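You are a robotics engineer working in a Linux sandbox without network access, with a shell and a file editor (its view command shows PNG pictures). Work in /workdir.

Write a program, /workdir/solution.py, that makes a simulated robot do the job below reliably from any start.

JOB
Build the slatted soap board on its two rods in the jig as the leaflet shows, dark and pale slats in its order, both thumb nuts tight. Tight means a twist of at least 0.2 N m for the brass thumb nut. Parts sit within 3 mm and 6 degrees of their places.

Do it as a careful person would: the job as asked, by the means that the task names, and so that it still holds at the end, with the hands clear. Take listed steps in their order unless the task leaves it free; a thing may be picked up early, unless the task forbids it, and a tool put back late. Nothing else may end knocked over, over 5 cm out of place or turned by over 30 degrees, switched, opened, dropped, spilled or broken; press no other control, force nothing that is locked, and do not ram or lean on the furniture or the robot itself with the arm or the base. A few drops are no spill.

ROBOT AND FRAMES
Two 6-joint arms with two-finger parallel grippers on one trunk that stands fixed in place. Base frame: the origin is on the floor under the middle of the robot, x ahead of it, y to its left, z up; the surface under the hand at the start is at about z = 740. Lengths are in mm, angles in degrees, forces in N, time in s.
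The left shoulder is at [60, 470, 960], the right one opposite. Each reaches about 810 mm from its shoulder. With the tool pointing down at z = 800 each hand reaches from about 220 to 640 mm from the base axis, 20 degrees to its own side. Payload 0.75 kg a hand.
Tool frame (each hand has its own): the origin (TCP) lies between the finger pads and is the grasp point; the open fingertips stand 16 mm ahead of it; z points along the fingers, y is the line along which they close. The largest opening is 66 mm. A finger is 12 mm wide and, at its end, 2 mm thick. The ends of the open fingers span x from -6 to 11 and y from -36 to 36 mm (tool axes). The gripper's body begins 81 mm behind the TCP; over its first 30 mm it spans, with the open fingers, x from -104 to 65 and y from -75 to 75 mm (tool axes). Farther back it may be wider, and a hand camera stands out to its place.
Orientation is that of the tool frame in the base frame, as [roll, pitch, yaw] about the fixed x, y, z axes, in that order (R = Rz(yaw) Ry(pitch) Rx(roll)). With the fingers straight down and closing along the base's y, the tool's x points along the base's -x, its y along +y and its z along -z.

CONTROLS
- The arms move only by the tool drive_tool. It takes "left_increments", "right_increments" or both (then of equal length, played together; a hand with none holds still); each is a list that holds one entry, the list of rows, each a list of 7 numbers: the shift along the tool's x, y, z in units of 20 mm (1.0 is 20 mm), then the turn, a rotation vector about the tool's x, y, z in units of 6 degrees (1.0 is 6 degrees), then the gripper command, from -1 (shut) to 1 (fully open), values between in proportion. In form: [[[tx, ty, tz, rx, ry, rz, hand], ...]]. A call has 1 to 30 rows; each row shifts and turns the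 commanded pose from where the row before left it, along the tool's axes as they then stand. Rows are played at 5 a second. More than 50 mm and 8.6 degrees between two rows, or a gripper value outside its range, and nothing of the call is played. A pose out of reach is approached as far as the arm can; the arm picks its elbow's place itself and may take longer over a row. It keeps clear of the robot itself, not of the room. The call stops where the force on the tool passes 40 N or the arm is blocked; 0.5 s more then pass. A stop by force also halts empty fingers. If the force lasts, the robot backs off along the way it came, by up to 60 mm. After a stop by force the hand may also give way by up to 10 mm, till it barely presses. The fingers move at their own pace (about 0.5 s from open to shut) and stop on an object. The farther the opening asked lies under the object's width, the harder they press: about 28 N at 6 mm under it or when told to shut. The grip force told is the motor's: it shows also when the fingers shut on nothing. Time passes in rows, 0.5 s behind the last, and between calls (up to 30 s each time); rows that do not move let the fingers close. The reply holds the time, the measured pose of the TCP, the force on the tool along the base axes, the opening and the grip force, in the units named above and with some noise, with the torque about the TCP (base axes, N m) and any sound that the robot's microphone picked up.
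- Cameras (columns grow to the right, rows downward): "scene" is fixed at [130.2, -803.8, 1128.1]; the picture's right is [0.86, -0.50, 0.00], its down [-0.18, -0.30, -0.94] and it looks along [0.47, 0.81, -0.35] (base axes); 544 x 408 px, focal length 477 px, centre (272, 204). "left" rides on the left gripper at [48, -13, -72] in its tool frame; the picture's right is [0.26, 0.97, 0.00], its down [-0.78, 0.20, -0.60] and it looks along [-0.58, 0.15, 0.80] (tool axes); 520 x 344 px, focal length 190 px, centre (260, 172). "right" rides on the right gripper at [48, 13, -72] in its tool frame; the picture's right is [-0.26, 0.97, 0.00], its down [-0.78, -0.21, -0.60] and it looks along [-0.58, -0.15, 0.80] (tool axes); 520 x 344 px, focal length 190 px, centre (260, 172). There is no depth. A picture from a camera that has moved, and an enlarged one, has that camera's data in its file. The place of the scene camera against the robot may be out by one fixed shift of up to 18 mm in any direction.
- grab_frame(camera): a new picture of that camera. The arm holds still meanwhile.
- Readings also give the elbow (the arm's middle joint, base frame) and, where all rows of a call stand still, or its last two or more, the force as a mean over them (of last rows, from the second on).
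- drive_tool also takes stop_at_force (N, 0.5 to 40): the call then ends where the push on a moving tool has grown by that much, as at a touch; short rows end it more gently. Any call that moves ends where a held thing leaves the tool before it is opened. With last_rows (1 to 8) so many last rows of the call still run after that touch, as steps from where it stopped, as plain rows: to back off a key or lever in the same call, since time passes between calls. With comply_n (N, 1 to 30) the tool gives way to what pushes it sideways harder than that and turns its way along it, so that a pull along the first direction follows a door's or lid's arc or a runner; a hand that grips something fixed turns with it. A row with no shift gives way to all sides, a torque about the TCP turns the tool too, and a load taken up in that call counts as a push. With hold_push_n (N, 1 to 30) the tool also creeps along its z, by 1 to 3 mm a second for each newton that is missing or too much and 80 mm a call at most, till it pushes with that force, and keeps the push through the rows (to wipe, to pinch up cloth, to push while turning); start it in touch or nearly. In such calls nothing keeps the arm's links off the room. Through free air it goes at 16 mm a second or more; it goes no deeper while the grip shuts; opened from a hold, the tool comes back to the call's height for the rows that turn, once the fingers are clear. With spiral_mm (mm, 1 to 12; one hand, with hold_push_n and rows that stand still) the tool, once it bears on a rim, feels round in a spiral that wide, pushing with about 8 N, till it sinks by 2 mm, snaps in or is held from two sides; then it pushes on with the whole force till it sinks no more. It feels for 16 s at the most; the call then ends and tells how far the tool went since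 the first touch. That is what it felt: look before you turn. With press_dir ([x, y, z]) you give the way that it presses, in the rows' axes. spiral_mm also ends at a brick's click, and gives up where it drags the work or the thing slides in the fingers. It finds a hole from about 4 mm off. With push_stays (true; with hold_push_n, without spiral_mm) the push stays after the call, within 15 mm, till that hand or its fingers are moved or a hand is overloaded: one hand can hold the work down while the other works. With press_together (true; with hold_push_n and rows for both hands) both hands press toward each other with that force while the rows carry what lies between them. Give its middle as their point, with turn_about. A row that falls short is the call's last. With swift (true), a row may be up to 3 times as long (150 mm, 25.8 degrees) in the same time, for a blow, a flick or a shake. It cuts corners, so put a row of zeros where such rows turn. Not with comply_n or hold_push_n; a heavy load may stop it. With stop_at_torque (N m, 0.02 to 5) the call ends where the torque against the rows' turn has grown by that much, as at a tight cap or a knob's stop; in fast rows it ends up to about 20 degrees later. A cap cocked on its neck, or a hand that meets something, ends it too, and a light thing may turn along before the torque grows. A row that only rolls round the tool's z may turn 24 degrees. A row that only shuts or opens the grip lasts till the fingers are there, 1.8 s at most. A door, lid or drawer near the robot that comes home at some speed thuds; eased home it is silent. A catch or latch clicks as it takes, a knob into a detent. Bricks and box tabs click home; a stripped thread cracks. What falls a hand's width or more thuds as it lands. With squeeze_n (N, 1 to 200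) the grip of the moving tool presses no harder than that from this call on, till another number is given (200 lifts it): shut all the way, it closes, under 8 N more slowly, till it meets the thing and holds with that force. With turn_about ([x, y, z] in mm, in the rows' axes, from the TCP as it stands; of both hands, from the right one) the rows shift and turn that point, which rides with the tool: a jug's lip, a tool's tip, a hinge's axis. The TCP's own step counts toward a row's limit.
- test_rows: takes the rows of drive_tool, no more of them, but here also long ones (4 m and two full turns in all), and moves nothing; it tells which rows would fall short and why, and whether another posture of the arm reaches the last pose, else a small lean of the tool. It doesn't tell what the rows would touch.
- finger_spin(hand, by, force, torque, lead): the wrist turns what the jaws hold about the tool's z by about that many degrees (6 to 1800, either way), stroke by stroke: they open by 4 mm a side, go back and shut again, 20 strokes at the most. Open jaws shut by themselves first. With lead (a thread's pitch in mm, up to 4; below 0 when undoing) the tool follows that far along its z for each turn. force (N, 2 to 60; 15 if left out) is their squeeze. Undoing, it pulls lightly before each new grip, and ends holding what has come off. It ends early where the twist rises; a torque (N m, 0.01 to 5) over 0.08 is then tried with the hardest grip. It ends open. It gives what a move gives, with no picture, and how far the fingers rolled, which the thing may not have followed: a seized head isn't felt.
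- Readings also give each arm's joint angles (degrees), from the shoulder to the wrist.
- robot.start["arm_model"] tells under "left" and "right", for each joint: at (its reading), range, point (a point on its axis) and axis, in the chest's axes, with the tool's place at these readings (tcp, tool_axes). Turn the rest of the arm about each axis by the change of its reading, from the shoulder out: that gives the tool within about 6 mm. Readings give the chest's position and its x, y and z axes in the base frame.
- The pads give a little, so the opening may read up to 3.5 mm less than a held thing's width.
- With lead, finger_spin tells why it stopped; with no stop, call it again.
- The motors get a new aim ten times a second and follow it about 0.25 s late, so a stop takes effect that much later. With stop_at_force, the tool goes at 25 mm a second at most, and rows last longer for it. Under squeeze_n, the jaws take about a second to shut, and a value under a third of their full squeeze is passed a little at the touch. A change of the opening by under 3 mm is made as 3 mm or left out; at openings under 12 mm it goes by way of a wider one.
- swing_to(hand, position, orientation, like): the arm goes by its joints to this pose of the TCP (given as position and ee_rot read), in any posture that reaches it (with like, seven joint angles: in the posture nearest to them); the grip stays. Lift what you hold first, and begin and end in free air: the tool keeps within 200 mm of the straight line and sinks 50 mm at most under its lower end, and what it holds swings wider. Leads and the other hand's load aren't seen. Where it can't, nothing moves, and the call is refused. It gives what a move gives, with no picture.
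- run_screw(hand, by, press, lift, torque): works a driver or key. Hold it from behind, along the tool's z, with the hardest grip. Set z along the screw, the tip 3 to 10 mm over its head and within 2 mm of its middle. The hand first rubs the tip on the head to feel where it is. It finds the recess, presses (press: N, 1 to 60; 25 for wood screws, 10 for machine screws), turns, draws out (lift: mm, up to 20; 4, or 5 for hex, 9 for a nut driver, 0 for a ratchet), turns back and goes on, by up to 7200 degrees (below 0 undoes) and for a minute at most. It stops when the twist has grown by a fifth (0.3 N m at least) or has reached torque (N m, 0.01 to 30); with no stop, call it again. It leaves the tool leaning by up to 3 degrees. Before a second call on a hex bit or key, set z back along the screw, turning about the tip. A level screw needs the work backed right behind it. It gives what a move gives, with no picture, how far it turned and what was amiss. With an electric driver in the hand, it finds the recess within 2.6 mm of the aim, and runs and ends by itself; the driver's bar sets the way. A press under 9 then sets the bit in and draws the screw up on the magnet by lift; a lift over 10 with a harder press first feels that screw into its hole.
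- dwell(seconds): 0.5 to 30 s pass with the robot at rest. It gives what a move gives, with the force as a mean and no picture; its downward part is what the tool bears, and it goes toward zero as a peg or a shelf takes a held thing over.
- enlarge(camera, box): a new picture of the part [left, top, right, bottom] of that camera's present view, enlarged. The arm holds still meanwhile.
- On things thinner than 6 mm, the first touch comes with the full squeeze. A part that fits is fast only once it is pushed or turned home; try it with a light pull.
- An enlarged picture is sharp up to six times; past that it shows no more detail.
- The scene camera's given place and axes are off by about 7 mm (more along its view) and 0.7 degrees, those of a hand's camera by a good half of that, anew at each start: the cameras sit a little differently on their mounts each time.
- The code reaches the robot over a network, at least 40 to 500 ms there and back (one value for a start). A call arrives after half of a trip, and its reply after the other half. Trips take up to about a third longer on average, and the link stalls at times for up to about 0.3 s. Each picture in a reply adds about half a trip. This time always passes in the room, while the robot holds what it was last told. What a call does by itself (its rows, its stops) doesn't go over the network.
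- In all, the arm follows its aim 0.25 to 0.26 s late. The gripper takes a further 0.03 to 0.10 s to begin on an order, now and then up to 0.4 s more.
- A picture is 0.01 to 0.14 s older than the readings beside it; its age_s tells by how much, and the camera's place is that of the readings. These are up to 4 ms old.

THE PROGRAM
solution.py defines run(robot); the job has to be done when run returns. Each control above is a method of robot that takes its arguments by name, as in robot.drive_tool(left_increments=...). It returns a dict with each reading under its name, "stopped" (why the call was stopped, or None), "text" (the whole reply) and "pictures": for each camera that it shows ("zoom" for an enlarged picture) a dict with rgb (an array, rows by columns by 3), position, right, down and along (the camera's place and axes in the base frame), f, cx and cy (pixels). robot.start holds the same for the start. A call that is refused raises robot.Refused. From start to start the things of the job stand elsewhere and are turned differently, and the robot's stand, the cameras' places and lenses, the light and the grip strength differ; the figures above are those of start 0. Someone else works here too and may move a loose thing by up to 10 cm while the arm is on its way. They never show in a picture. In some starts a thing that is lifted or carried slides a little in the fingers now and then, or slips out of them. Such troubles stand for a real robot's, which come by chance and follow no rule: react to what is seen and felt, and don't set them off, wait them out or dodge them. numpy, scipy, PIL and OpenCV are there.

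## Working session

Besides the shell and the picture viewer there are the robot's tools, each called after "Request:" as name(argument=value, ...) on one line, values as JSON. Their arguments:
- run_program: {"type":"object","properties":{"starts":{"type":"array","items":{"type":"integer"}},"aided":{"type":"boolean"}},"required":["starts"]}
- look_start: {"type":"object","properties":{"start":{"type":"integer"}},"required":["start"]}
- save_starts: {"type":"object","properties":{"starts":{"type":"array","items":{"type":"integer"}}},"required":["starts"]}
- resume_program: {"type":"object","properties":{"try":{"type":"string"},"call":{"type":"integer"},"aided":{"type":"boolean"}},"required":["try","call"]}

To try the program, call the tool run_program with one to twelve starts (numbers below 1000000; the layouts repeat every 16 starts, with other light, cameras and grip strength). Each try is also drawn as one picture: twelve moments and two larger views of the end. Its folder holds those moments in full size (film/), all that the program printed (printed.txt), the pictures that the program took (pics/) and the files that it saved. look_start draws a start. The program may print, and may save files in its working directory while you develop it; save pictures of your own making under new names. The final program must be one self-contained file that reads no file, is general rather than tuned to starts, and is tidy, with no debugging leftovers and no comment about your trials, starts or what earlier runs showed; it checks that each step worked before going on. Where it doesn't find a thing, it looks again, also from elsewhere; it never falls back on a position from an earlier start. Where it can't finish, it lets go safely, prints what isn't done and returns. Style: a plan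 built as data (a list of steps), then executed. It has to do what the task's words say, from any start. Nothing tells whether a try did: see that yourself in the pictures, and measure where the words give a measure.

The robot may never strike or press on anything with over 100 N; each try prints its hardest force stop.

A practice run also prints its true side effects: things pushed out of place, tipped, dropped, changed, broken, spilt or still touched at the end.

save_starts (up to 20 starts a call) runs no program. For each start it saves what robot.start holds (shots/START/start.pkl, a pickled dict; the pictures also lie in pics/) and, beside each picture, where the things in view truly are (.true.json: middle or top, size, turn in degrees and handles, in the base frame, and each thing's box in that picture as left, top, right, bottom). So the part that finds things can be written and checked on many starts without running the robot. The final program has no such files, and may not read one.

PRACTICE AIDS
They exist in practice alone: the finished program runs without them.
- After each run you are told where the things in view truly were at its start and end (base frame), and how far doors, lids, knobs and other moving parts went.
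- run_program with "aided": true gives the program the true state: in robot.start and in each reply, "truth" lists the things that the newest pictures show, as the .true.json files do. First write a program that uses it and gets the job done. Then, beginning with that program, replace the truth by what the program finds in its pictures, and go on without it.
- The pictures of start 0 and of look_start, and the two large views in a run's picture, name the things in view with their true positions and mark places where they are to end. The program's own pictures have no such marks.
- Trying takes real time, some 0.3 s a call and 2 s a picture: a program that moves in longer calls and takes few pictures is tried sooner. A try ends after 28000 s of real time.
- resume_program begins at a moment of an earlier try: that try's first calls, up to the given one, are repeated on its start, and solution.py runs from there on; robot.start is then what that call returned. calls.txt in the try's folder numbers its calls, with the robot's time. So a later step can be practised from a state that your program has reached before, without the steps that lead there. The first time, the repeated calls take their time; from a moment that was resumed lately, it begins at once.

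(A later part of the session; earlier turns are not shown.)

```bash
cd /workdir; cat src/80_skills.py src/90_job.py
```

```text
# ---------------------------------------------------------------------------------------------
# Taking, threading and letting go

SUNK, CAUGHT = 3.5, 1.2         # how far under the tip a hole is surely on, and a nut's thread takes
TAPS = ((0, 0), (0, 0), (0, 1.3), (0, -1.3), (1.3, 0), (-1.3, 0))
TWIST, BEARING = 0.3, 1.0       # N m at which a nut counts as tight; mm by which the hand bears on it
GRIP_PLAY = {"spacer": (2.0, 0.5, 1.5, 1.0, 5.0, 0.1), "nut": (2.0, 0.5, 1.5, 1.0, 2.0, 0.1),
             "slat": (3.0, 0.8, 2.0, 0.7, 2.5, 0.8), "handle": (3.0, 0.8, 2.0, 3.0, 3.0, 1.2)}


class Missing(Trouble):
    """A part is not where it was."""


class Reconsider(Trouble):
    """A step has to be planned anew, but nothing has got lost."""


def tip_under(hole):
    return np.array([0.0, np.sign(hole[1]) * HOLE_AT, ROD_TOP])


def grips(arm, part):
    """Whether the fingers stand as wide as a part."""
    return -4.5 < arm.opening - part.width < 2.0


def holds(arm):
    return arm.load is not None and grips(arm, arm.load)


def check_hold(arm):
    if not holds(arm):
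        raise Missing(f"the {arm.load.kind} is not between the fingers")


def measure_grip(arm, pictures):
    """Finds how the load lies in the fingers."""
    part = arm.load
    check_hold(arm)
    lever = np.eye(6)
    lever[:3, 3:] = np.radians(np.cross(np.eye(3), -carry(inverse(arm.grip), PINCH))).T
    cover = lever @ np.diag(np.square(GRIP_PLAY[part.kind])) @ lever.T
    frame, share = fit_part(part, pictures, cover, tries=4)
    if share < 0.6:
        frame, share = fit_part(part, pictures, 6 * cover, tries=12)
    if share < 0.45:
        raise Trouble(f"the {part.kind} in the hand cannot be made out")
    part.frame, arm.grip = frame, inverse(arm.tool()) @ frame


def take(cell, move):
    """Looks closely at a part and grips it."""
    arm, part = move.arm, move.part
    cell.make_way(arm, [move.taken @ move.style, move.course[0] @ move.style])
    cell.travel(arm, move.approach, move.opening)
    marks = [part.centre] if part.kind in ROUND else carry(part.frame, [[-HOLE_AT, 0, 5], [HOLE_AT, 0, 5]])
    cell.setbacks.append(part.centre.copy())
    pictures = cell.gaze(arm.hand, marks)
    if settle_part(part, pictures, 2.5) < 0.5:
        raise Missing(f"the {part.kind} is not where it was")
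    frames = part.frame @ symmetries(part.kind, 2)
    taken = frames[np.linalg.norm((frames - move.taken)[:, :3, :3], axis=(1, 2)).argmin()]
    tool = taken @ move.style
    if (angle_between(taken[:3, 2], move.taken[:3, 2]) > 10 or cell.clearance(
            arm, arm.joints(tool[None], arm.q), move.opening, cell.obstacles(arm, [part])).min() < -2.5):
        raise Reconsider(f"the {part.kind} lies otherwise")
    if np.linalg.norm((drawn_back(tool) - arm.tool())[:3, 3]) > 6:
        arm.go(arm.line(drawn_back(tool, 20)))
    arm.settle(tool, PINCH, 1.3, tries=3)
    arm.set_jaws(0.0)
    cell.loose.remove(part)
    middle = carry(inverse(arm.tool()), carry(taken, carry(move.style, PINCH) * [1, 0, 1]))
    arm.load, arm.grip = part, shifted(inverse(arm.tool()) @ taken, -middle[1] * Y)
    check_hold(arm)
    cell.setbacks.pop()


def draw_back(*arms):
    follow({arm: arm.slide(arm.tool()[:3, 2] * -42 + 8 * Z) for arm in arms}, 25.0, free=False)


def let_go(arm, *helpers):
    """Opens the fingers and draws them back, together with a helping hand."""
    arm.set_jaws(min(arm.opening + 11, OPEN))
    arm.load = None
    draw_back(arm, *helpers)


def shift(cell, move):
    """Lays the held part down on the mat."""
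    arm, part = move.arm, move.part
    cell.make_way(arm, [move.course[0] @ move.style])
    cell.travel(arm, arm.joints(move.course[0] @ inverse(arm.grip), move.arrival), lead=arm.slide(35 * Z))
    measure_grip(arm, cell.gaze(arm.hand, [carry(arm.tool(), PINCH)]))
    arm.put(move.course[-1], free=False)
    let_go(arm)
    cell.loose.append(part)
    if settle_part(part, cell.gaze(arm.hand, [part.centre]), 4.0) < 0.5:
        raise Missing(f"the {part.kind} did not stay where it was laid")


def spot_from_above(cell, hand, hole):
    """Brings a hand's camera over the rod that belongs to a hole."""
    tip = tip_under(hole)
    cell.hover(cell.arms[hand], tip * [1, 1.25, 1] + 65 * Z, -90 * np.sign(tip[1]), OPEN)


def line_up(cell, move):
    """Holds the load beside the tips of the rods, where the cameras see both."""
    arm, part, entry = move.arm, move.part, move.course[0]
    camera_side = np.sign(cell.calibration.mount(arm.hand)[1, 3] * move.style[1, 1])
    aside = [-part.width / 2 - 13, 0, 2] if part.kind in ROUND else [-12, -camera_side * (part.width / 2 + 11), 4]
    stage = shifted(entry @ pose(aside), max(0.0, ROD_TOP + ENTRY - carry(entry, part.own_holes())[0, 2]) * Z)
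    lead = arm.slide(35 * Z) if part.centre[2] < MAT_Z + 30 else ()
    if part.kind not in ROUND:
        cell.park(OTHER[arm.hand])
    cell.travel(arm, arm.joints(stage @ inverse(arm.grip), move.arrival), lead=lead)
    check_hold(arm)
    holes = part.holes()
    first = int(np.argmin(holes @ arm.tool()[:3, 2]))
    watchers = [(arm.hand, first)]
    if part.kind not in ROUND:
        spot_from_above(cell, OTHER[arm.hand], holes[1 - first])
        watchers.append((OTHER[arm.hand], 1 - first))
    pictures = []
    for hand, hole in watchers:
        tip = tip_under(holes[hole])
        pictures += cell.gaze(hand, [0.6 * (holes[hole] + HEIGHT[part.kind] * Z) + 0.4 * tip], tip=tip)
    measure_grip(arm, pictures)
    return watchers


def watch(cell, arm, watchers):
    """Measures the grip anew, from close views of the holes."""
    tops = arm.load.holes() + HEIGHT[arm.load.kind] * Z
    measure_grip(arm, [picture for hand, hole in watchers
                       for picture in cell.gaze(hand, [tops[hole]], whole=False)])


def with_holes_at(part, entry, heights):
    """The pose of a part in line with the rods, with its holes so high over their tips."""
    holes = part.own_holes()
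    slope = np.degrees(np.arcsin((heights[0] - heights[-1]) / (2 * HOLE_AT)))
    frame = entry @ pose(rotation=spin(1, slope))
    return shifted(frame, carry(entry, holes.mean(0)) * [1, 1, 0] + (ROD_TOP + np.mean(heights)) * Z
                   - carry(frame, holes.mean(0)))


def is_on(part, hole):
    """Whether a hole of the load has gone over the tip of its rod."""
    miss = part.holes()[hole] - tip_under(part.holes()[hole])
    depth, play = (-0.7, 1.8) if part.kind == "nut" else (SUNK, 4.0)
    return miss[2] < -depth and np.hypot(miss[0], miss[1]) < play


def enter(cell, move, watchers, hole, over, under):
    """Sets one hole of the load over its rod's tip and lowers it, until it goes on."""
    arm, part, entry = move.arm, move.part, move.course[0]
    alone = hole == watchers[0][1]
    for aside in TAPS:
        aside = entry[:3, :2] @ aside * (part.kind != "nut")
        high, low = (shifted(with_holes_at(part, entry, heights), aside) for heights in (over, under))
        arm.settle(high @ inverse(arm.grip), carry(arm.grip, part.own_holes()[hole]), 1.0, free=alone)
        arm.put(low, 8.0, free=False)
        watch(cell, arm, watchers)
        if is_on(part, hole):
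            return
        rise = ROD_TOP + over[hole] - part.holes()[hole, 2]
        arm.put(shifted(part.frame, rise * Z) if alone else high, free=False)
    raise Trouble(f"the {part.kind} does not go on the rod")


def rests_at(cell, part, hands):
    """Whether the cameras of the hands, one for each hole, show a part in its place."""
    tops = part.holes() + HEIGHT[part.kind] * Z
    pictures = [picture for hand, hole in hands for picture in cell.gaze(hand, [tops[hole]])]
    frame, share = fit_part(part, pictures, np.diag([1.5, 1.5, 2.0, 2.0, 1.0, 0.5]) ** 2)
    return share > 0.55 and np.abs(carry(frame, part.own_holes()) - part.holes()).max() < 3.0


def press_home(cell, slat):
    """Pushes both ends of a slat down together; that frees one that sticks aslant on the rods."""
    goals, shortest = {}, 0.0
    for arm in cell.arms.values():
        posture, goals[arm], short = plan_pressing(cell, arm, slat.centre[2] + SLAT[2])
        cell.travel(arm, posture, 0.0)
        shortest = max(shortest, short)
    with suppress(Trouble):
        follow({arm: arm.line(shifted(goal, shortest * Z)) for arm, goal in goals.items()}, 12.0, free=False)
    draw_back(*goals)


def seen_from_above(cell, part):
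    """Whether a part shows in its place when a camera is brought over each of its holes."""
    watchers = [("left" if hole[1] > 0 else "right", k) for k, hole in enumerate(part.holes())]
    if part.kind in ROUND:
        cell.park(OTHER[watchers[0][0]])
    for hand, hole in watchers:
        spot_from_above(cell, hand, part.holes()[hole])
    return rests_at(cell, part, watchers)


def confirm_seat(cell, watchers=()):
    """Looks whether the part that was let go on the rods has its place, and helps a slat to it."""
    part = cell.threaded
    seated = (watchers and rests_at(cell, part, watchers)) or seen_from_above(cell, part)
    for _ in range(2):
        if not seated and part.kind == "slat":
            press_home(cell, part)
            seated = seen_from_above(cell, part)
    cell.threaded = None
    if not seated:
        raise Missing(f"the {part.kind} has not come to its place")
    cell.stack.append(part)


def lead_down(cell, move, seat):
    """Leads a slat down the rods with the other hand on its far end, which keeps it from jamming."""
    arm, slat, helper = move.arm, move.part, cell.arms[OTHER[move.arm.hand]]
    posture, seated, short = plan_pressing(cell, helper, seat[2, 3] + SLAT[2])
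    cell.travel(helper, posture, 0.0)
    far = slat.holes()[np.argmax(slat.holes()[:, 1] * ROD_Y[helper.hand])]
    helper.go(helper.line(shifted(seated, (far[2] + SLAT[2] - seat[2, 3]) * Z)), 10.0, free=False)
    left = move.course[-1][2, 3] - seat[2, 3]
    follow({arm: arm.line(shifted(move.course[-1], max(short - left, 0) * Z) @ inverse(arm.grip)),
            helper: helper.line(shifted(seated, (max(short, left) - 1) * Z))}, 14.0, free=False)


def thread(cell, move, seat):
    """Puts the held spacer, slat or handle on the rods, leads it down and lets it go."""
    arm, part = move.arm, move.part
    watchers = line_up(cell, move)
    first = watchers[0][1]
    if part.kind in ROUND:
        enter(cell, move, watchers, first, [4.0], [-8.0])
    else:
        order = 1 - 2 * first
        enter(cell, move, watchers, first, [4.0, 16.0][::order], [-7.0, 5.0][::order])
        enter(cell, move, watchers, 1 - first, [-7.0, 5.0][::order], [-7.5, -8.5][::order])
    with suppress(Trouble):
        if part.kind == "slat":
            lead_down(cell, move, seat)
        else:
            arm.put(move.course[-1], 22.0, free=False)
    cell.threaded = Part(part.kind, pose(seat[:3, 3], move.course[-1][:3, :3]), part.shade)
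    let_go(*(cell.arms[hand] for hand, _ in watchers))
    confirm_seat(cell, watchers)


def stroke_path(move, grip, centre):
    """Postures that turn a nut at a place clockwise by one stroke."""
    first, last = move.course[[0, -1], :3, :3]
    turns = spin(2, np.linspace(0, -angle_between(first[:, 0], last[:, 0]), 25)) @ first
    return move.arm.joints(pose(centre - BEARING * Z, turns) @ inverse(grip), move.arrival)


def twist(arm, path):
    """Turns the gripped nut along a stroke; returns how far, and whether it resisted."""
    before = arm.tool()
    stopped = arm.play(arm.steer(arm.paced(path[1:], arm.row_count(path[1:], 44.0)))[0], repeat(0.0),
                       stop_at_torque=TWIST)
    if stopped and "torque" not in stopped:
        raise Trouble(f"the {arm.hand} arm was stopped: {stopped}")
    return -turn_of(arm.tool()[:3, :3] @ before[:3, :3].T)[2], bool(stopped)


def regrip(move, path):
    """Opens the fingers, goes back to the start of a stroke and shuts them on the nut."""
    arm = move.arm
    path = path[np.abs(path - arm.q).max(1).argmin()::-1]
    back = arm.steer([arm.q, *arm.paced(path, arm.row_count(path, 44.0))])[0]
    stopped = arm.play(back[:1] + back + back[-1:] * 2, [move.opening] * (len(back) + 2) + [0.0])
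    if stopped or not grips(arm, move.part):
        raise Reconsider("the nut is not between the fingers")


def start_nut(cell, move):
    """Sets the held nut on its rod and gives it a first turn."""
    arm, nut = move.arm, move.part
    watchers = line_up(cell, move)
    enter(cell, move, watchers, 0, [4.0], [-4.0])
    caught = shifted(move.course[0], -CAUGHT * Z)
    with suppress(Trouble):
        twist(arm, stroke_path(move, arm.grip, caught[:3, 3]))
    cell.threaded = Part(nut.kind, caught)
    let_go(arm)
    confirm_seat(cell, watchers)


def turn_tight(cell, move, seat):
    """Turns a nut down its thread, stroke by stroke, until it resists in two strokes running."""
    arm, nut = move.arm, move.part
    cell.make_way(arm, move.course @ move.style)
    cell.travel(arm, move.approach, move.opening)
    if not rests_at(cell, nut, [(arm.hand, 0)]):
        raise Reconsider("the nut cannot be made out on its rod")
    turned, resisted = 0.0, 0
    try:
        arm.go(arm.line(pose(nut.centre, move.taken[:3, :3]) @ move.style))
        while resisted < 2:
            if turned > 2 * 360 * (ROD_TOP - seat[2, 3] - UNDERSIDE["nut"]) / PITCH:
                raise Reconsider("the nut does not get tight")
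            path = stroke_path(move, inverse(move.style), nut.centre)
            regrip(move, path)
            angle, stopped = twist(arm, path)
            turned, resisted = turned + max(angle, 10.0), resisted + 1 if stopped else 0
            nut.centre[2] = max(nut.centre[2] - PITCH * angle / 360, seat[2, 3])
    finally:
        let_go(arm)
    nut.frame = seat.copy()
    if not rests_at(cell, nut, [(arm.hand, 0)]):
        raise Reconsider("the nut has not come down to its place")


# ---------------------------------------------------------------------------------------------
# The job

SLAT_ORDER = ("pale", "dark", "dark", "pale", "dark")       # on the dark slat that lies in the jig
ATTEMPTS = 7


def assembly():
    """The parts in their seats, in the leaflet's order."""
    parts, level, across = [], MAT_Z + HEIGHT["slat"], spin(2, 90)
    layers = [layer for shade in SLAT_ORDER for layer in (("spacer", ""), ("slat", shade))]
    for kind, shade in layers + [("handle", ""), ("nut", "")]:
        for y in ROD_Y.values() if kind in ROUND else [0.0]:
            parts.append(Part(kind, pose([0, y, level - UNDERSIDE[kind]], across), shade))
        level += HEIGHT[kind]
    return parts


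def from_jig(part):
    return np.hypot(part.centre[0], max(abs(part.centre[1]) - SLAT[0], 0))


def look_around(cell):
    cell.survey()


def clear_jig(cell):
    """Moves the parts aside that the growing stack would shut in."""
    seats = assembly()
    for part in [part for part in cell.loose if from_jig(part) < 90]:
        last = max(k for k, seat in enumerate(seats) if seat.kind == part.kind)
        later = copy(cell)
        later.stack = seats[:last]
        move = plan_threading(later, part, seats[last].frame)
        if not (move and move.handy):
            move = plan_shift(cell, part, seats[last].frame, later.stack)
            if move and not cell.failures(part):
                take(cell, move)
                shift(cell, move)


def fetch(cell, seat):
    """Takes a part for a seat; one that lies awkwardly is first laid down at a better place."""
    parts = [part for part in cell.loose if (part.kind, part.shade) == (seat.kind, seat.shade)]
    parts.sort(key=lambda part: (cell.failures(part), part.awkward, from_jig(part)))
    for _, alike in groupby(parts, cell.failures):
        moves = {}
        for part in alike:
            move = moves[part] = plan_threading(cell, part, seat.frame)
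            part.awkward = not (move and move.handy)
            if not part.awkward:
                take(cell, move)
                return move
        for part, move in moves.items():
            detour = plan_shift(cell, part, seat.frame)
            if detour:
                take(cell, detour)
                shift(cell, detour)
                move = plan_threading(cell, part, seat.frame)
            if move:
                take(cell, move)
                return move
    raise Missing(f"no {seat.kind} is to be had")


def fit(cell, seat):
    if cell.threaded:
        confirm_seat(cell)
    elif seat.kind == "nut":
        start_nut(cell, fetch(cell, seat))
    else:
        thread(cell, fetch(cell, seat), seat.frame)


def tighten(cell, seat):
    nut = min(cell.stack, key=lambda part: (part.kind != "nut", np.linalg.norm(part.centre - seat.centre)))
    turn_tight(cell, plan_strokes(cell, nut, seat.frame), seat.frame)


def retire(cell):
    for hand in cell.arms:
        cell.park(hand)


def empty_hands(cell):
    """Lays down what the hands hold and draws them back from what they have lost."""
    for arm in cell.arms.values():
        move = holds(arm) and plan_laying(cell, arm)
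        if move:
            shift(cell, move)
        elif arm.load:
            let_go(arm)


@dataclass
class Step:
    text: str
    action: object
    arguments: tuple = ()


def steps_for(seat):
    rod = {y: f"the {side} rod" for side, y in ROD_Y.items()}.get(seat.centre[1], "both rods")
    if seat.kind == "nut":
        return [Step(f"put a thumb nut on {rod}", fit, (seat,)),
                Step(f"turn the thumb nut on {rod} tight", tighten, (seat,))]
    name = f"{seat.shade} {seat.kind}".strip()
    return [Step(f"put a {name} on {rod} at {seat.centre[2]:.0f} mm", fit, (seat,))]


PLAN = [Step("find the parts", look_around),
        Step("move aside what the stack would shut in", clear_jig),
        *chain(*map(steps_for, assembly())),
        Step("draw the hands clear", retire)]


def carry_out(cell, step):
    """Tries a step until it has worked; returns whether it has."""
    lost = False
    for _ in range(ATTEMPTS):
        try:
            if lost:
                empty_hands(cell)
                cell.survey()
            step.action(cell, *step.arguments)
            return True
        except Trouble as trouble:
            print(f"{step.text}: {trouble}")
            lost = not isinstance(trouble, Reconsider)
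    return False


def run(robot):
    cell = Cell(robot)
    for index, step in enumerate(PLAN):
        if not carry_out(cell, step):
            for ending in (empty_hands, retire):
                with suppress(Trouble):
                    ending(cell)
            print("Not done: " + "; ".join(step.text for step in PLAN[index:]))
            return
    print("The soap board is built and both thumb nuts are tight.")
```

```bash
cd /workdir; cat src/60_cell.py src/70_plans.py
```

```text
# ---------------------------------------------------------------------------------------------
# The workplace

SURVEY = {"right": [(-40, -260), (-205, -250), (-190, -30), (5, -20)],
          "left": [(-30, 300), (-200, 310), (-90, 440)]}
SURVEY_HEIGHT, SURVEY_ASIDE = 942.0, [(0, 0), (-20, 30), (-5, -35)]
PARKING = {"right": (-60.0, -400.0, 980.0), "left": (-60.0, 380.0, 980.0)}


class Cell:
    """The robot and all that is known of its workplace."""

    def __init__(self, robot):
        self.robot, self.calibration = robot, Calibration(robot.start)
        self.arms = {hand: Arm(self, hand) for hand in SHOULDER}
        self.loose, self.stack, self.surveys = [], [], 0
        self.threaded = None        # a part that was let go on the rods and is yet to be checked
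        self.setbacks = []          # places at which a part could not be taken
        for hand in ("right", "left"):
            self.arms[hand].read(robot.start)
            self.interpret(hand, robot.start["pictures"][hand])

    def call(self, name, **arguments):
        try:
            reply = getattr(self.robot, name)(**arguments)
        except self.robot.Refused as refusal:
            for arm in self.arms.values():
                arm.command = None
            raise Trouble(f"{name} was refused: {refusal}") from refusal
        if "left_position" in reply:
            self.reply = reply
            for arm in self.arms.values():
                arm.read(reply)
        return reply

    # --- What is where

    def failures(self, part):
        return sum(np.linalg.norm(place - part.centre) < 15 for place in self.setbacks)

    def rod_boxes(self):
        return [upright_box([-ROD_RADIUS, y - ROD_RADIUS, MAT_Z], [ROD_RADIUS, y + ROD_RADIUS, ROD_TOP])
                for y in ROD_Y.values()]

    def jig_boxes(self):
        return [upright_box([-RAIL[0], -RAIL[1], MAT_Z], [*RAIL, JIG_TOP]),
                upright_box([-STOP[0], -STOP[2], MAT_Z], [STOP[0], STOP[2], JIG_TOP]),
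                upright_box([-SLAT[1], -SLAT[0], MAT_Z], [SLAT[1], SLAT[0], MAT_Z + 2 * SLAT[2]])]

    def stack_boxes(self, skip=()):
        return [box for part in self.stack if part not in skip for box in part.boxes()]

    def room_boxes(self):
        """The table, the mat, the leaflet and the robot's own stand."""
        stand, half = upright_box([-300, -700, 0], [STAND_FRONT, 700, STAND_TOP])
        return [upright_box([TABLE_FRONT, -900, 680], [700, 900, TABLE_Z]),
                upright_box([*MAT_LOW, 700], [*MAT_HIGH, MAT_Z]),
                (pose([LEAFLET_FRONT, 0, TABLE_Z], spin(1, 12)) @ pose([60, 10, 160]),
                 np.array([60.0, 250.0, 160.0])),
                (inverse(self.calibration.jig()) @ stand, half)]

    def arm_boxes(self, arm):
        """Boxes about an arm's hand, forearm and load."""
        tool, opening = arm.tool(), arm.opening / 2 + 22
        points = carry(inverse(self.calibration.jig()), linkage(arm.hand, arm.q)[0])
        along = unit(points[3] - points[2])
        across = unit(np.cross(along, Z))
        boxes = [(pose(points[2:4].mean(0), np.column_stack([along, across, np.cross(along, across)])),
                  np.array([FOREARM / 2 + 30, 38, 38]))]
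        for low, high in (([-28, -opening, -78], [29, opening, 16]), ([-25, -77, -104], [70, 77, -72]),
                          ([-116, -30, -200], [35, 30, -95])):
            frame, half = upright_box(low, high)
            boxes.append((tool @ frame, half))
        return boxes + (arm.load.boxes() if arm.load else [])

    def obstacles(self, arm, skip=(), alone=False):
        """All that an arm can hit; alone leaves out the other arm, which can make way."""
        loose = [(frame, half + [1.5, 1.5, 0]) for part in self.loose if part not in skip
                 for frame, half in part.boxes()]
        other = [(frame, half + 12) for frame, half in self.arm_boxes(self.arms[OTHER[arm.hand]])]
        return (self.room_boxes() + self.jig_boxes() + self.rod_boxes() + self.stack_boxes(skip)
                + loose + ([] if alone else other))

    def clearance(self, arm, q, opening, boxes, load=False):
        """Least distance of the arm in each posture, with or without its load, from the boxes."""
        tools, spheres = arm.tool(q), hand_spheres(arm.hand, opening)
        if load and arm.load:
            held = part_spheres(arm.load)
            spheres = np.vstack([spheres, np.column_stack([carry(arm.grip, held[:, :3]), held[:, 3]])])
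        joints = carry(inverse(self.calibration.jig()), linkage(arm.hand, q)[0])
        forearm = np.linspace(joints[:, 2], joints[:, 3], 8, axis=1)
        return distances(np.hstack([carry(tools, spheres[:, :3]), forearm]),
                         np.r_[spheres[:, 3], np.full(8, 38.0)], boxes)

    # --- Looking

    def landmarks(self, eye):
        slats = [MAT_Z] + [part.centre[2] - SLAT[2] for part in self.stack if part.kind == "slat"]
        low = np.array([-SLAT[1], -SLAT[0], MAT_Z])
        base = box_outline(low, -low * [1, 1, 0] + (MAT_Z + 2 * SLAT[2]) * Z, eye, WOOD, NOT_WOOD,
                           (0, 1), 3, 4, False)
        return [(mat_edges(eye), np.inf), (jig_edges(eye), 16.0)] + [(base, 20.0)] * (len(slats) == 1)

    def cover_up(self, picture):
        """Mask of what may stand before the landmarks."""
        arm = self.arms[picture.hand]
        boxes = self.arm_boxes(self.arms[OTHER[arm.hand]]) + self.rod_boxes()
        mask = boxes_outline(picture, boxes, 2)
        for part in self.loose + self.stack + [arm.load] * bool(arm.load):
            mask |= part.outline(picture, 3)
        return mask

    def interpret(self, hand, data):
        arm, picture = self.arms[hand], Picture(data, hand, self.calibration.gains[hand])
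        self.calibration.absorb(picture, arm.q, arm.opening, self.landmarks, self.cover_up)
        arm.q = picture.q
        arm.carry_load()
        picture.hidden |= boxes_outline(picture, self.arm_boxes(self.arms[OTHER[hand]])[:4])
        picture.blockers = self.jig_boxes() + self.rod_boxes() + [
            box for part in self.stack if part.kind == "slat" for box in part.boxes()]
        return picture

    def view(self, hand):
        """A stand-in for the picture that a hand's camera would take now."""
        picture = Picture(self.robot.start["pictures"][hand])
        picture.camera = self.arms[hand].tool() @ self.calibration.mount(hand)
        return picture

    def look(self, hand, at=None, zoom=3.0):
        """A picture from a hand's camera, enlarged about a point if one is given."""
        if at is None:
            return self.interpret(hand, self.call("grab_frame", camera=hand)["pictures"][hand])
        whole = self.view(hand)
        size = np.round(whole.size / zoom)
        corner = np.clip(np.round(whole.project(at) - size / 2), 0, whole.size - size)
        box = [int(value) for value in (*corner, *(corner + size))]
        return self.interpret(hand, self.call("enlarge", camera=hand, box=box)["pictures"]["zoom"])

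    def gaze(self, hand, points, whole=True, tip=None):
        """Pictures of a hand's camera: the whole view and enlarged ones of those points that it shows.

        If the last of them shows the tip of the given rod, that sharpens the calibration.
        """
        pictures, view = [self.look(hand)] if whole else [], self.view(hand)
        for point in points:
            if view.local(point)[2] > 30 and view.shows(view.project(point), 12):
                zoom = np.clip(np.linalg.norm(view.local(point)) / 38, 3.0, 6.0)
                pictures.append(self.look(hand, point, zoom))
        if tip is not None and len(pictures) > whole:
            seen = find_tip(pictures[-1], tip)
            if seen is not None and np.linalg.norm(seen - tip) < 2.5:
                self.calibration.pin(pictures[-1], seen, tip)
                self.arms[hand].carry_load()
        for picture in pictures:
            picture.camera = pictures[-1].camera
        return pictures

    # --- Getting about

    def choose(self, arm, tools, cost, opening, boxes, air, load=False):
        """The cheapest row of tool poses that the arm can follow with enough air.

        Returns its index and its first posture, or None.
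        """
        q = np.concatenate([arm.joints(tools, way * np.ones(6)) for way in (1, -1)])
        cost = np.tile(cost, 2) + effort(q) + np.nan_to_num(np.abs(q[:, 0] - arm.q).max(-1)) / 150
        order = np.argsort(cost)[:min(np.isfinite(cost).sum(), 800)]
        for first in range(0, len(order), 20):
            batch = order[first:first + 20]
            gaps = self.clearance(arm, q[batch].reshape(-1, 6), opening, boxes, load)
            clear = batch[np.all(gaps.reshape(len(batch), -1) > air, axis=1)]
            if len(clear):
                return clear[0] % len(tools), q[clear[0], 0]
        return None

    def travel(self, arm, goal, opening=None, lead=(), pace=44.0):
        """Takes the arm to a posture, after the lead, over all that stands in the way."""
        start = lead[-1] if len(lead) else arm.q
        boxes, wide = self.obstacles(arm), max(arm.opening, opening or 0)
        paths = [np.vstack([up, arch(up[-1], down[-1], lift), down[::-1]])
                 for up in arm.climbs(start) for down in arm.climbs(goal)
                 for lift in (0, 5, 10, 16, 24, 34, 45)]
        paths.sort(key=lambda path: arm.lengths(path)[-1])
        ends, best = self.clearance(arm, np.array([start, goal]), wide, boxes, True), (-np.inf, None)
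        for path in map(kept_bent, chain(paths, detours(start, goal))):
            along = arm.lengths(path)
            needed = np.minimum(np.minimum(ends[0] - 1 + along / 4, ends[1] - 1 + (along[-1] - along) / 4), 14)
            spare = np.min(self.clearance(arm, path, wide, boxes, True) - needed)
            best = max(best, (spare, path), key=lambda option: option[0])
            if spare >= 0:
                break
        if best[0] < -8:
            raise Trouble(f"no free way for the {arm.hand} arm")
        for side, leg in groupby(np.vstack([*lead, best[1]]), lambda q: np.sign(q[4])):
            leg = np.array(list(leg))
            if side and side * arm.q[4] < BENT / 3:
                arm.swing(leg[0])
            if side:
                arm.go(leg, pace, opening=opening)

    def hover(self, arm, point, heading, opening=None):
        """Puts the fingertips at about a point, with the camera looking down."""
        options = np.array([(heading + aside, tilt, rise) for aside in range(-75, 76, 15)
                            for tilt in (20, 28, 36, 44) for rise in (0, 30)])
        tools = pose(point + options[:, 2:] * Z, leaning(options[:, 0], options[:, 1])) @ pose(-PINCH)
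        cost = ((options[:, 0] - heading) / 40) ** 2 + ((options[:, 1] - 36) / 14) ** 2 + options[:, 2] / 30
        best = self.choose(arm, tools[:, None], cost, OPEN, self.obstacles(arm), 12.0, True)
        if best is None:
            raise Trouble(f"the {arm.hand} arm cannot hover there")
        self.travel(arm, best[1], opening)

    def park(self, hand):
        if self.arms[hand].tool()[1, 3] / PARKING[hand][1] < 0.8:
            self.hover(self.arms[hand], np.array(PARKING[hand]), 0)

    def make_way(self, arm, tools):
        """Parks the other arm if it is near any of the tool poses that this one is to take."""
        other = self.arms[OTHER[arm.hand]]
        side = np.sign(PARKING[other.hand][1])
        if side * other.tool()[1, 3] < max(side * tool[1, 3] for tool in tools) + 220:
            self.park(other.hand)

    def survey(self):
        """Looks over the mat, each time from slightly other places, and lists the loose parts anew."""
        aside, pictures = SURVEY_ASIDE[self.surveys % len(SURVEY_ASIDE)], []
        self.surveys += 1
        for hand in ("left", "right"):
            self.park(OTHER[hand])
            for place in SURVEY[hand]:
                self.hover(self.arms[hand], np.r_[np.add(place, aside), SURVEY_HEIGHT], 0, OPEN)
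                pictures.append(self.look(hand))
        self.loose = find_parts(pictures, self.jig_boxes() + self.rod_boxes() + self.stack_boxes())


# ---------------------------------------------------------------------------------------------
# Planning how a part is taken and where it goes

HOVER, ENTRY = 30.0, 7.0        # heights over a lying part and over the tip of a rod
FINGER_GAP = {"spacer": 1.3, "nut": 3.5, "slat": 2.0, "handle": 21.0}   # over the part's underside


def symmetries(kind, step=15, flips=True):
    """Turns that leave a part looking the same."""
    turns = spin(2, np.arange(0, 360, step if kind in ROUND else 180))
    if kind == "spacer" and flips:
        turns = np.concatenate([turns, spin(0, 180) @ turns])
    return pose(rotation=turns)


def grasp_styles(kind, cramped=False):
    """Poses of the tool in a part's frame, and how much each of them is disliked."""
    if kind in ROUND:
        tilt, rise, out = combinations(range(-78, 79, 4), *([(2.5, 4), (0, 2)] if cramped else [(0, 2.5), [0]]))
        along = 4.4 * np.sin(np.radians(tilt)) + out * np.sign(tilt)
        cost = np.minimum(((tilt - 38) / 14) ** 2, 1.5 + np.abs(np.abs(tilt) - 38) / 15) + rise + out / 3
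    elif kind == "slat":
        tilt, along = combinations(range(-56, 57, 4), (-116, -108, -100, -50, 0))
        rise, cost = 0.0, ((tilt - 36) / 25) ** 2 + np.abs(along + 108) / 25
    else:
        tilt, along = combinations(range(-56, 57, 4), (-18, 0, 18))
        rise, cost = 0.0, ((tilt - 32) / 25) ** 2 + np.abs(along - np.sign(tilt) * 6) / 40
    height = UNDERSIDE[kind] + FINGER_GAP[kind] + rise + 4.75 * np.abs(np.sin(np.radians(tilt)))
    return pose(np.column_stack([along, 0 * along, height]), leaning(0, tilt)) @ pose(-PINCH), cost


def drawn_back(tool, distance=HOVER):
    """Tool poses raised as steeply as they can be without going along the line of the grip."""
    across = tool[..., :3, 1]
    return shifted(tool, distance * unit(Z - across[..., 2:] * across))


def stroke_courses(seat, strokes):
    """Rows of a nut's poses along one stroke, clockwise from above; long strokes cost less."""
    heading, stroke = combinations(range(0, 360, 10), strokes)
    turns = spin(2, heading[:, None] + stroke[:, None] * np.linspace(0.5, -0.5, 7))
    return seat @ pose(rotation=turns), 240 / stroke - 240 / max(strokes)


def threading_courses(kind, seat):
    """Rows of a part's poses from over the rods to where it is let go; low ones cost less."""
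    entry = ROD_TOP + ENTRY - seat[2, 3] - UNDERSIDE[kind]
    if kind == "nut":
        return stroke_courses(shifted(seat, (entry - ENTRY) * Z), (45, 30))
    turned = seat @ symmetries(kind, 10, flips=False)
    drops = [drop for drop in (2, 15, 30, 45, 60) if drop < max(entry - 30, 3)]
    return (np.concatenate([pose(np.linspace(entry, drop, 3)[:, None] * Z) @ turned[:, None]
                            for drop in drops]), np.repeat(drops, len(turned)) / 20)


def resting_courses(kind, spot):
    """Rows of poses that put a part down on the mat; a round one may lean, for it falls flat."""
    if kind in ROUND:
        heading, lean = combinations(range(0, 360, 15), range(-40, 41, 10))
        radius, half = ROUND[kind]
        rise = radius * np.abs(np.sin(np.radians(lean))) + half * (np.cos(np.radians(lean)) - 1)
        low = shifted(spot @ pose(rotation=spin(2, heading) @ spin(1, lean)), (rise[:, None] + 2) * Z)
    else:
        lean, low = np.zeros(2), shifted(spot @ symmetries(kind), 2 * Z)
    return np.stack([shifted(low, HOVER * Z), low], 1), (lean / 25) ** 2


@dataclass
class Move:
    """How an arm takes a part, and the poses through which it leads the part at the end."""
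    arm: Arm
    part: Part
    taken: np.ndarray               # the part's frame, turned by one of its symmetries
    style: np.ndarray               # the tool in that frame
    opening: float
    approach: np.ndarray            # the arm's posture over the part
    course: np.ndarray
    arrival: np.ndarray             # the arm's posture at the start of the course
    cost: float

    @property
    def handy(self):
        """Whether the hand's camera looks down on a round part, as it does on the others."""
        return self.part.kind not in ROUND or 0.33 < self.style[0, 2] < 0.83


def rough_effort(arm, tools):
    """Effort of rows of tool poses with the better of the wrist's two bends, uncalibrated."""
    tools = arm.calibration.jig() @ tools
    return np.minimum(*(effort(backward(arm.hand, tools, way * np.ones(6), True)) for way in (1, -1)))


def hand_gaps(hand, tools, opening, boxes):
    """Least distance from the boxes of the bare hand in each pose."""
    spheres = hand_spheres(hand, opening)
    return distances(carry(tools, spheres[:, :3]), spheres[:, 3], boxes)


def grasps(cell, arm, part, cramped):
    """Feasible grasps of a part, each as its turned frame, the tool in that, a cost and an opening."""
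    styles, style_costs = grasp_styles(part.kind, cramped)
    frames = part.frame @ symmetries(part.kind, 5 if cramped else 15)
    tools = frames[:, None] @ styles
    tools = np.stack([tools, drawn_back(tools), drawn_back(tools, 90)], 2)
    costs = rough_effort(arm, tools[:, :, [1, 0, 2]]) + style_costs + 2 * np.abs(tools[:, :, 0, 2, 1])
    k, j = np.nonzero(np.isfinite(costs) & (tools[:, :, 0, 2, 2] < 0))
    boxes, found = cell.obstacles(arm, [part], alone=True), []
    for air, beside, above in [(8, -0.5, 0)] if cramped else [(14, 0.5, 12), (8, 0.5, 4)]:
        clear, least = np.arange(len(k)), np.full(len(k), 4.0)
        for stage, needed in enumerate((beside, above, above)):
            gaps = hand_gaps(arm.hand, tools[k[clear], j[clear], stage], part.width + air, boxes)
            least[clear] = np.minimum(least[clear], gaps)
            clear = clear[gaps > needed]
        extra = (14 - air) / 6 + (4 - least) * (air < 14)
        found += [(frames[k[n]], styles[j[n]], costs[k[n], j[n]] + extra[n], part.width + air) for n in clear]
        k, j = np.delete(k, clear), np.delete(j, clear)
    return found


def grasp_options(cell, part):
    """The grasps of each arm; for a round part that is shut in, finer and tighter ones."""
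    options = {arm: grasps(cell, arm, part, False) for arm in cell.arms.values()}
    if part.kind in ROUND and sum(map(len, options.values())) < 20:
        options = {arm: found + grasps(cell, arm, part, True) for arm, found in options.items()}
    return options


def plan_move(cell, arm, part, options, courses, course_costs):
    """The best way for an arm to take a part and lead it along one of the courses, or None."""
    boxes, ends, best = cell.obstacles(arm, [part], alone=True), {}, None
    styles = {style.tobytes(): style for _, style, *_ in options}
    leaving = {key: rough_effort(arm, courses @ style) + course_costs for key, style in styles.items()}
    for frame, style, cost, opening in sorted(
            options, key=lambda option: option[2] + leaving[option[1].tobytes()].min()):
        key, tool = style.tobytes(), frame @ style
        if not cost + leaving[key].min() < (best.cost - 0.3 if best else np.inf):
            break
        if key not in ends:
            ends[key] = cell.choose(arm, courses @ style, course_costs, part.width + 8, boxes, 1.5)
        if ends[key] and (best is None or cost + leaving[key][ends[key][0]] < best.cost):
            start = cell.choose(arm, np.array([[drawn_back(tool), tool]]), [0.0], opening, boxes, -0.6)
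            if start:
                course, arrival = ends[key]
                best = Move(arm, part, frame, style, opening, start[1], courses[course], arrival,
                            cost + leaving[key][course])
    return best


def best_move(cell, part, options, courses):
    """The better of the two arms' ways to lead a part along one of the courses, or None."""
    moves = [plan_move(cell, arm, part, options[arm], *courses) for arm in options]
    return min(filter(None, moves), key=lambda move: move.cost, default=None)


def plan_threading(cell, part, seat):
    """A way to take a part straight to its seat, or None."""
    return best_move(cell, part, grasp_options(cell, part), threading_courses(part.kind, seat))


def plan_strokes(cell, nut, seat):
    """The arm, the grasp and the longest stroke for turning a nut that is on its rod."""
    courses, costs = stroke_courses(seat, (130, 110, 95, 80, 70, 60, 50, 40, 30))
    styles, style_costs = grasp_styles("nut")
    usable = (style_costs < 2.2) & (styles[:, 0, 2] > 0)
    styles, costs = styles[usable], (costs[:, None] + style_costs[usable] / 2).ravel()
    tools = (courses[:, None] @ styles[:, None]).reshape(-1, 7, 4, 4)
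    tools = np.concatenate([drawn_back(tools[:, :1]), tools], 1)
    moves, opening = [], nut.width + 13
    for arm in cell.arms.values():
        best = cell.choose(arm, tools, costs, opening, cell.obstacles(arm, [nut], alone=True), 1.0)
        if best:
            course, style = courses[best[0] // len(styles)], styles[best[0] % len(styles)]
            moves.append(Move(arm, nut, course[0], style, opening, best[1], course, best[1], costs[best[0]]))
    if not moves:
        raise Trouble("no arm can turn the nut")
    return min(moves, key=lambda move: move.cost)


def pressing_tools(y, top, heading, tilt):
    """Poses in which shut fingertips touch the end of a slat from above."""
    height = top + 4.75 * np.abs(np.sin(np.radians(tilt)))
    points = np.stack(np.broadcast_arrays(0.0, np.sign(y) * (HOLE_AT + 19), height), -1)
    return pose(points, leaning(heading - 90 * np.sign(y), tilt)) @ pose(-PINCH)


def plan_pressing(cell, arm, seat_top):
    """How an arm can push its end of a slat down the rods.

    Returns its first posture, its tool's pose on the seated slat and how far it stays short of that.
    """
    heading, tilt, short = combinations(range(-90, 91, 15), range(12, 61, 8), range(0, 61, 15))
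    seated = pressing_tools(ROD_Y[arm.hand], seat_top, heading, tilt)
    rises = np.linspace(ROD_TOP + 35 - seat_top, short, 4, axis=1)
    cost = (heading / 50) ** 2 + ((tilt - 36) / 14) ** 2 + short / 10
    best = cell.choose(arm, pose(rises[..., None] * Z) @ seated[:, None], cost, 0.0,
                       cell.obstacles(arm, alone=True), 1.0)
    if best is None:
        raise Trouble(f"the {arm.hand} arm cannot press the slat down")
    return best[1], seated[best[0]], short[best[0]]


def free_spots(cell, part):
    """The part as it would lie at free places of the mat, the nearest to the robot's middle first."""
    headings = (0,) if part.kind in ROUND else range(0, 180, 30)
    x, y, heading = combinations(range(-160, 100, 25), range(-320, 390, 25), headings)
    frames = pose(np.column_stack([x, y, 0 * x + MAT_Z - UNDERSIDE[part.kind]]), spin(2, heading))
    spheres = part_spheres(part)
    points = carry(frames, spheres[:, :3])
    boxes = cell.jig_boxes() + [box for other in cell.loose if other is not part for box in other.boxes()]
    free = ((distances(points, spheres[:, 3], boxes) > 24)
            & np.all((points[..., :2] > MAT_LOW + 20) & (points[..., :2] < MAT_HIGH - 20), (1, 2)))
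    middle = carry(inverse(cell.calibration.jig()), [380.0, 0.0, MAT_Z])
    spots = []
    for frame in sorted(frames[free], key=lambda frame: np.linalg.norm((frame[:3, 3] - middle) * [2, 1, 0])):
        if all(np.linalg.norm(frame - spot.frame, axis=0) @ [80, 0, 0, 1] > 55 for spot in spots):
            spots.append(Part(part.kind, frame, part.shade))
    return spots


def plan_shift(cell, part, seat, stack=None):
    """A way to lay a part down where it is handy for its seat, or None.

    stack is what will be on the rods by the time that it is needed.
    """
    later = copy(cell)
    later.stack, later.loose = stack or cell.stack, [other for other in cell.loose if other is not part]
    options = grasp_options(cell, part)
    for spot in free_spots(cell, part)[:8]:
        move = best_move(cell, part, options, resting_courses(part.kind, spot.frame))
        onward = move and plan_threading(later, spot, seat)
        if onward and onward.handy:
            return move
    return None


def plan_laying(cell, arm):
    """A way to lay down what an arm holds, or None."""
    boxes = cell.obstacles(arm, alone=True)
    for spot in free_spots(cell, arm.load):
        courses, costs = resting_courses(spot.kind, spot.frame)
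        best = cell.choose(arm, courses @ inverse(arm.grip), costs, spot.width + 8, boxes, 0.0)
        if best:
            return Move(arm, arm.load, arm.load.frame, inverse(arm.grip), arm.opening, arm.q,
                        courses[best[0]], best[1], 0.0)
    return None
```

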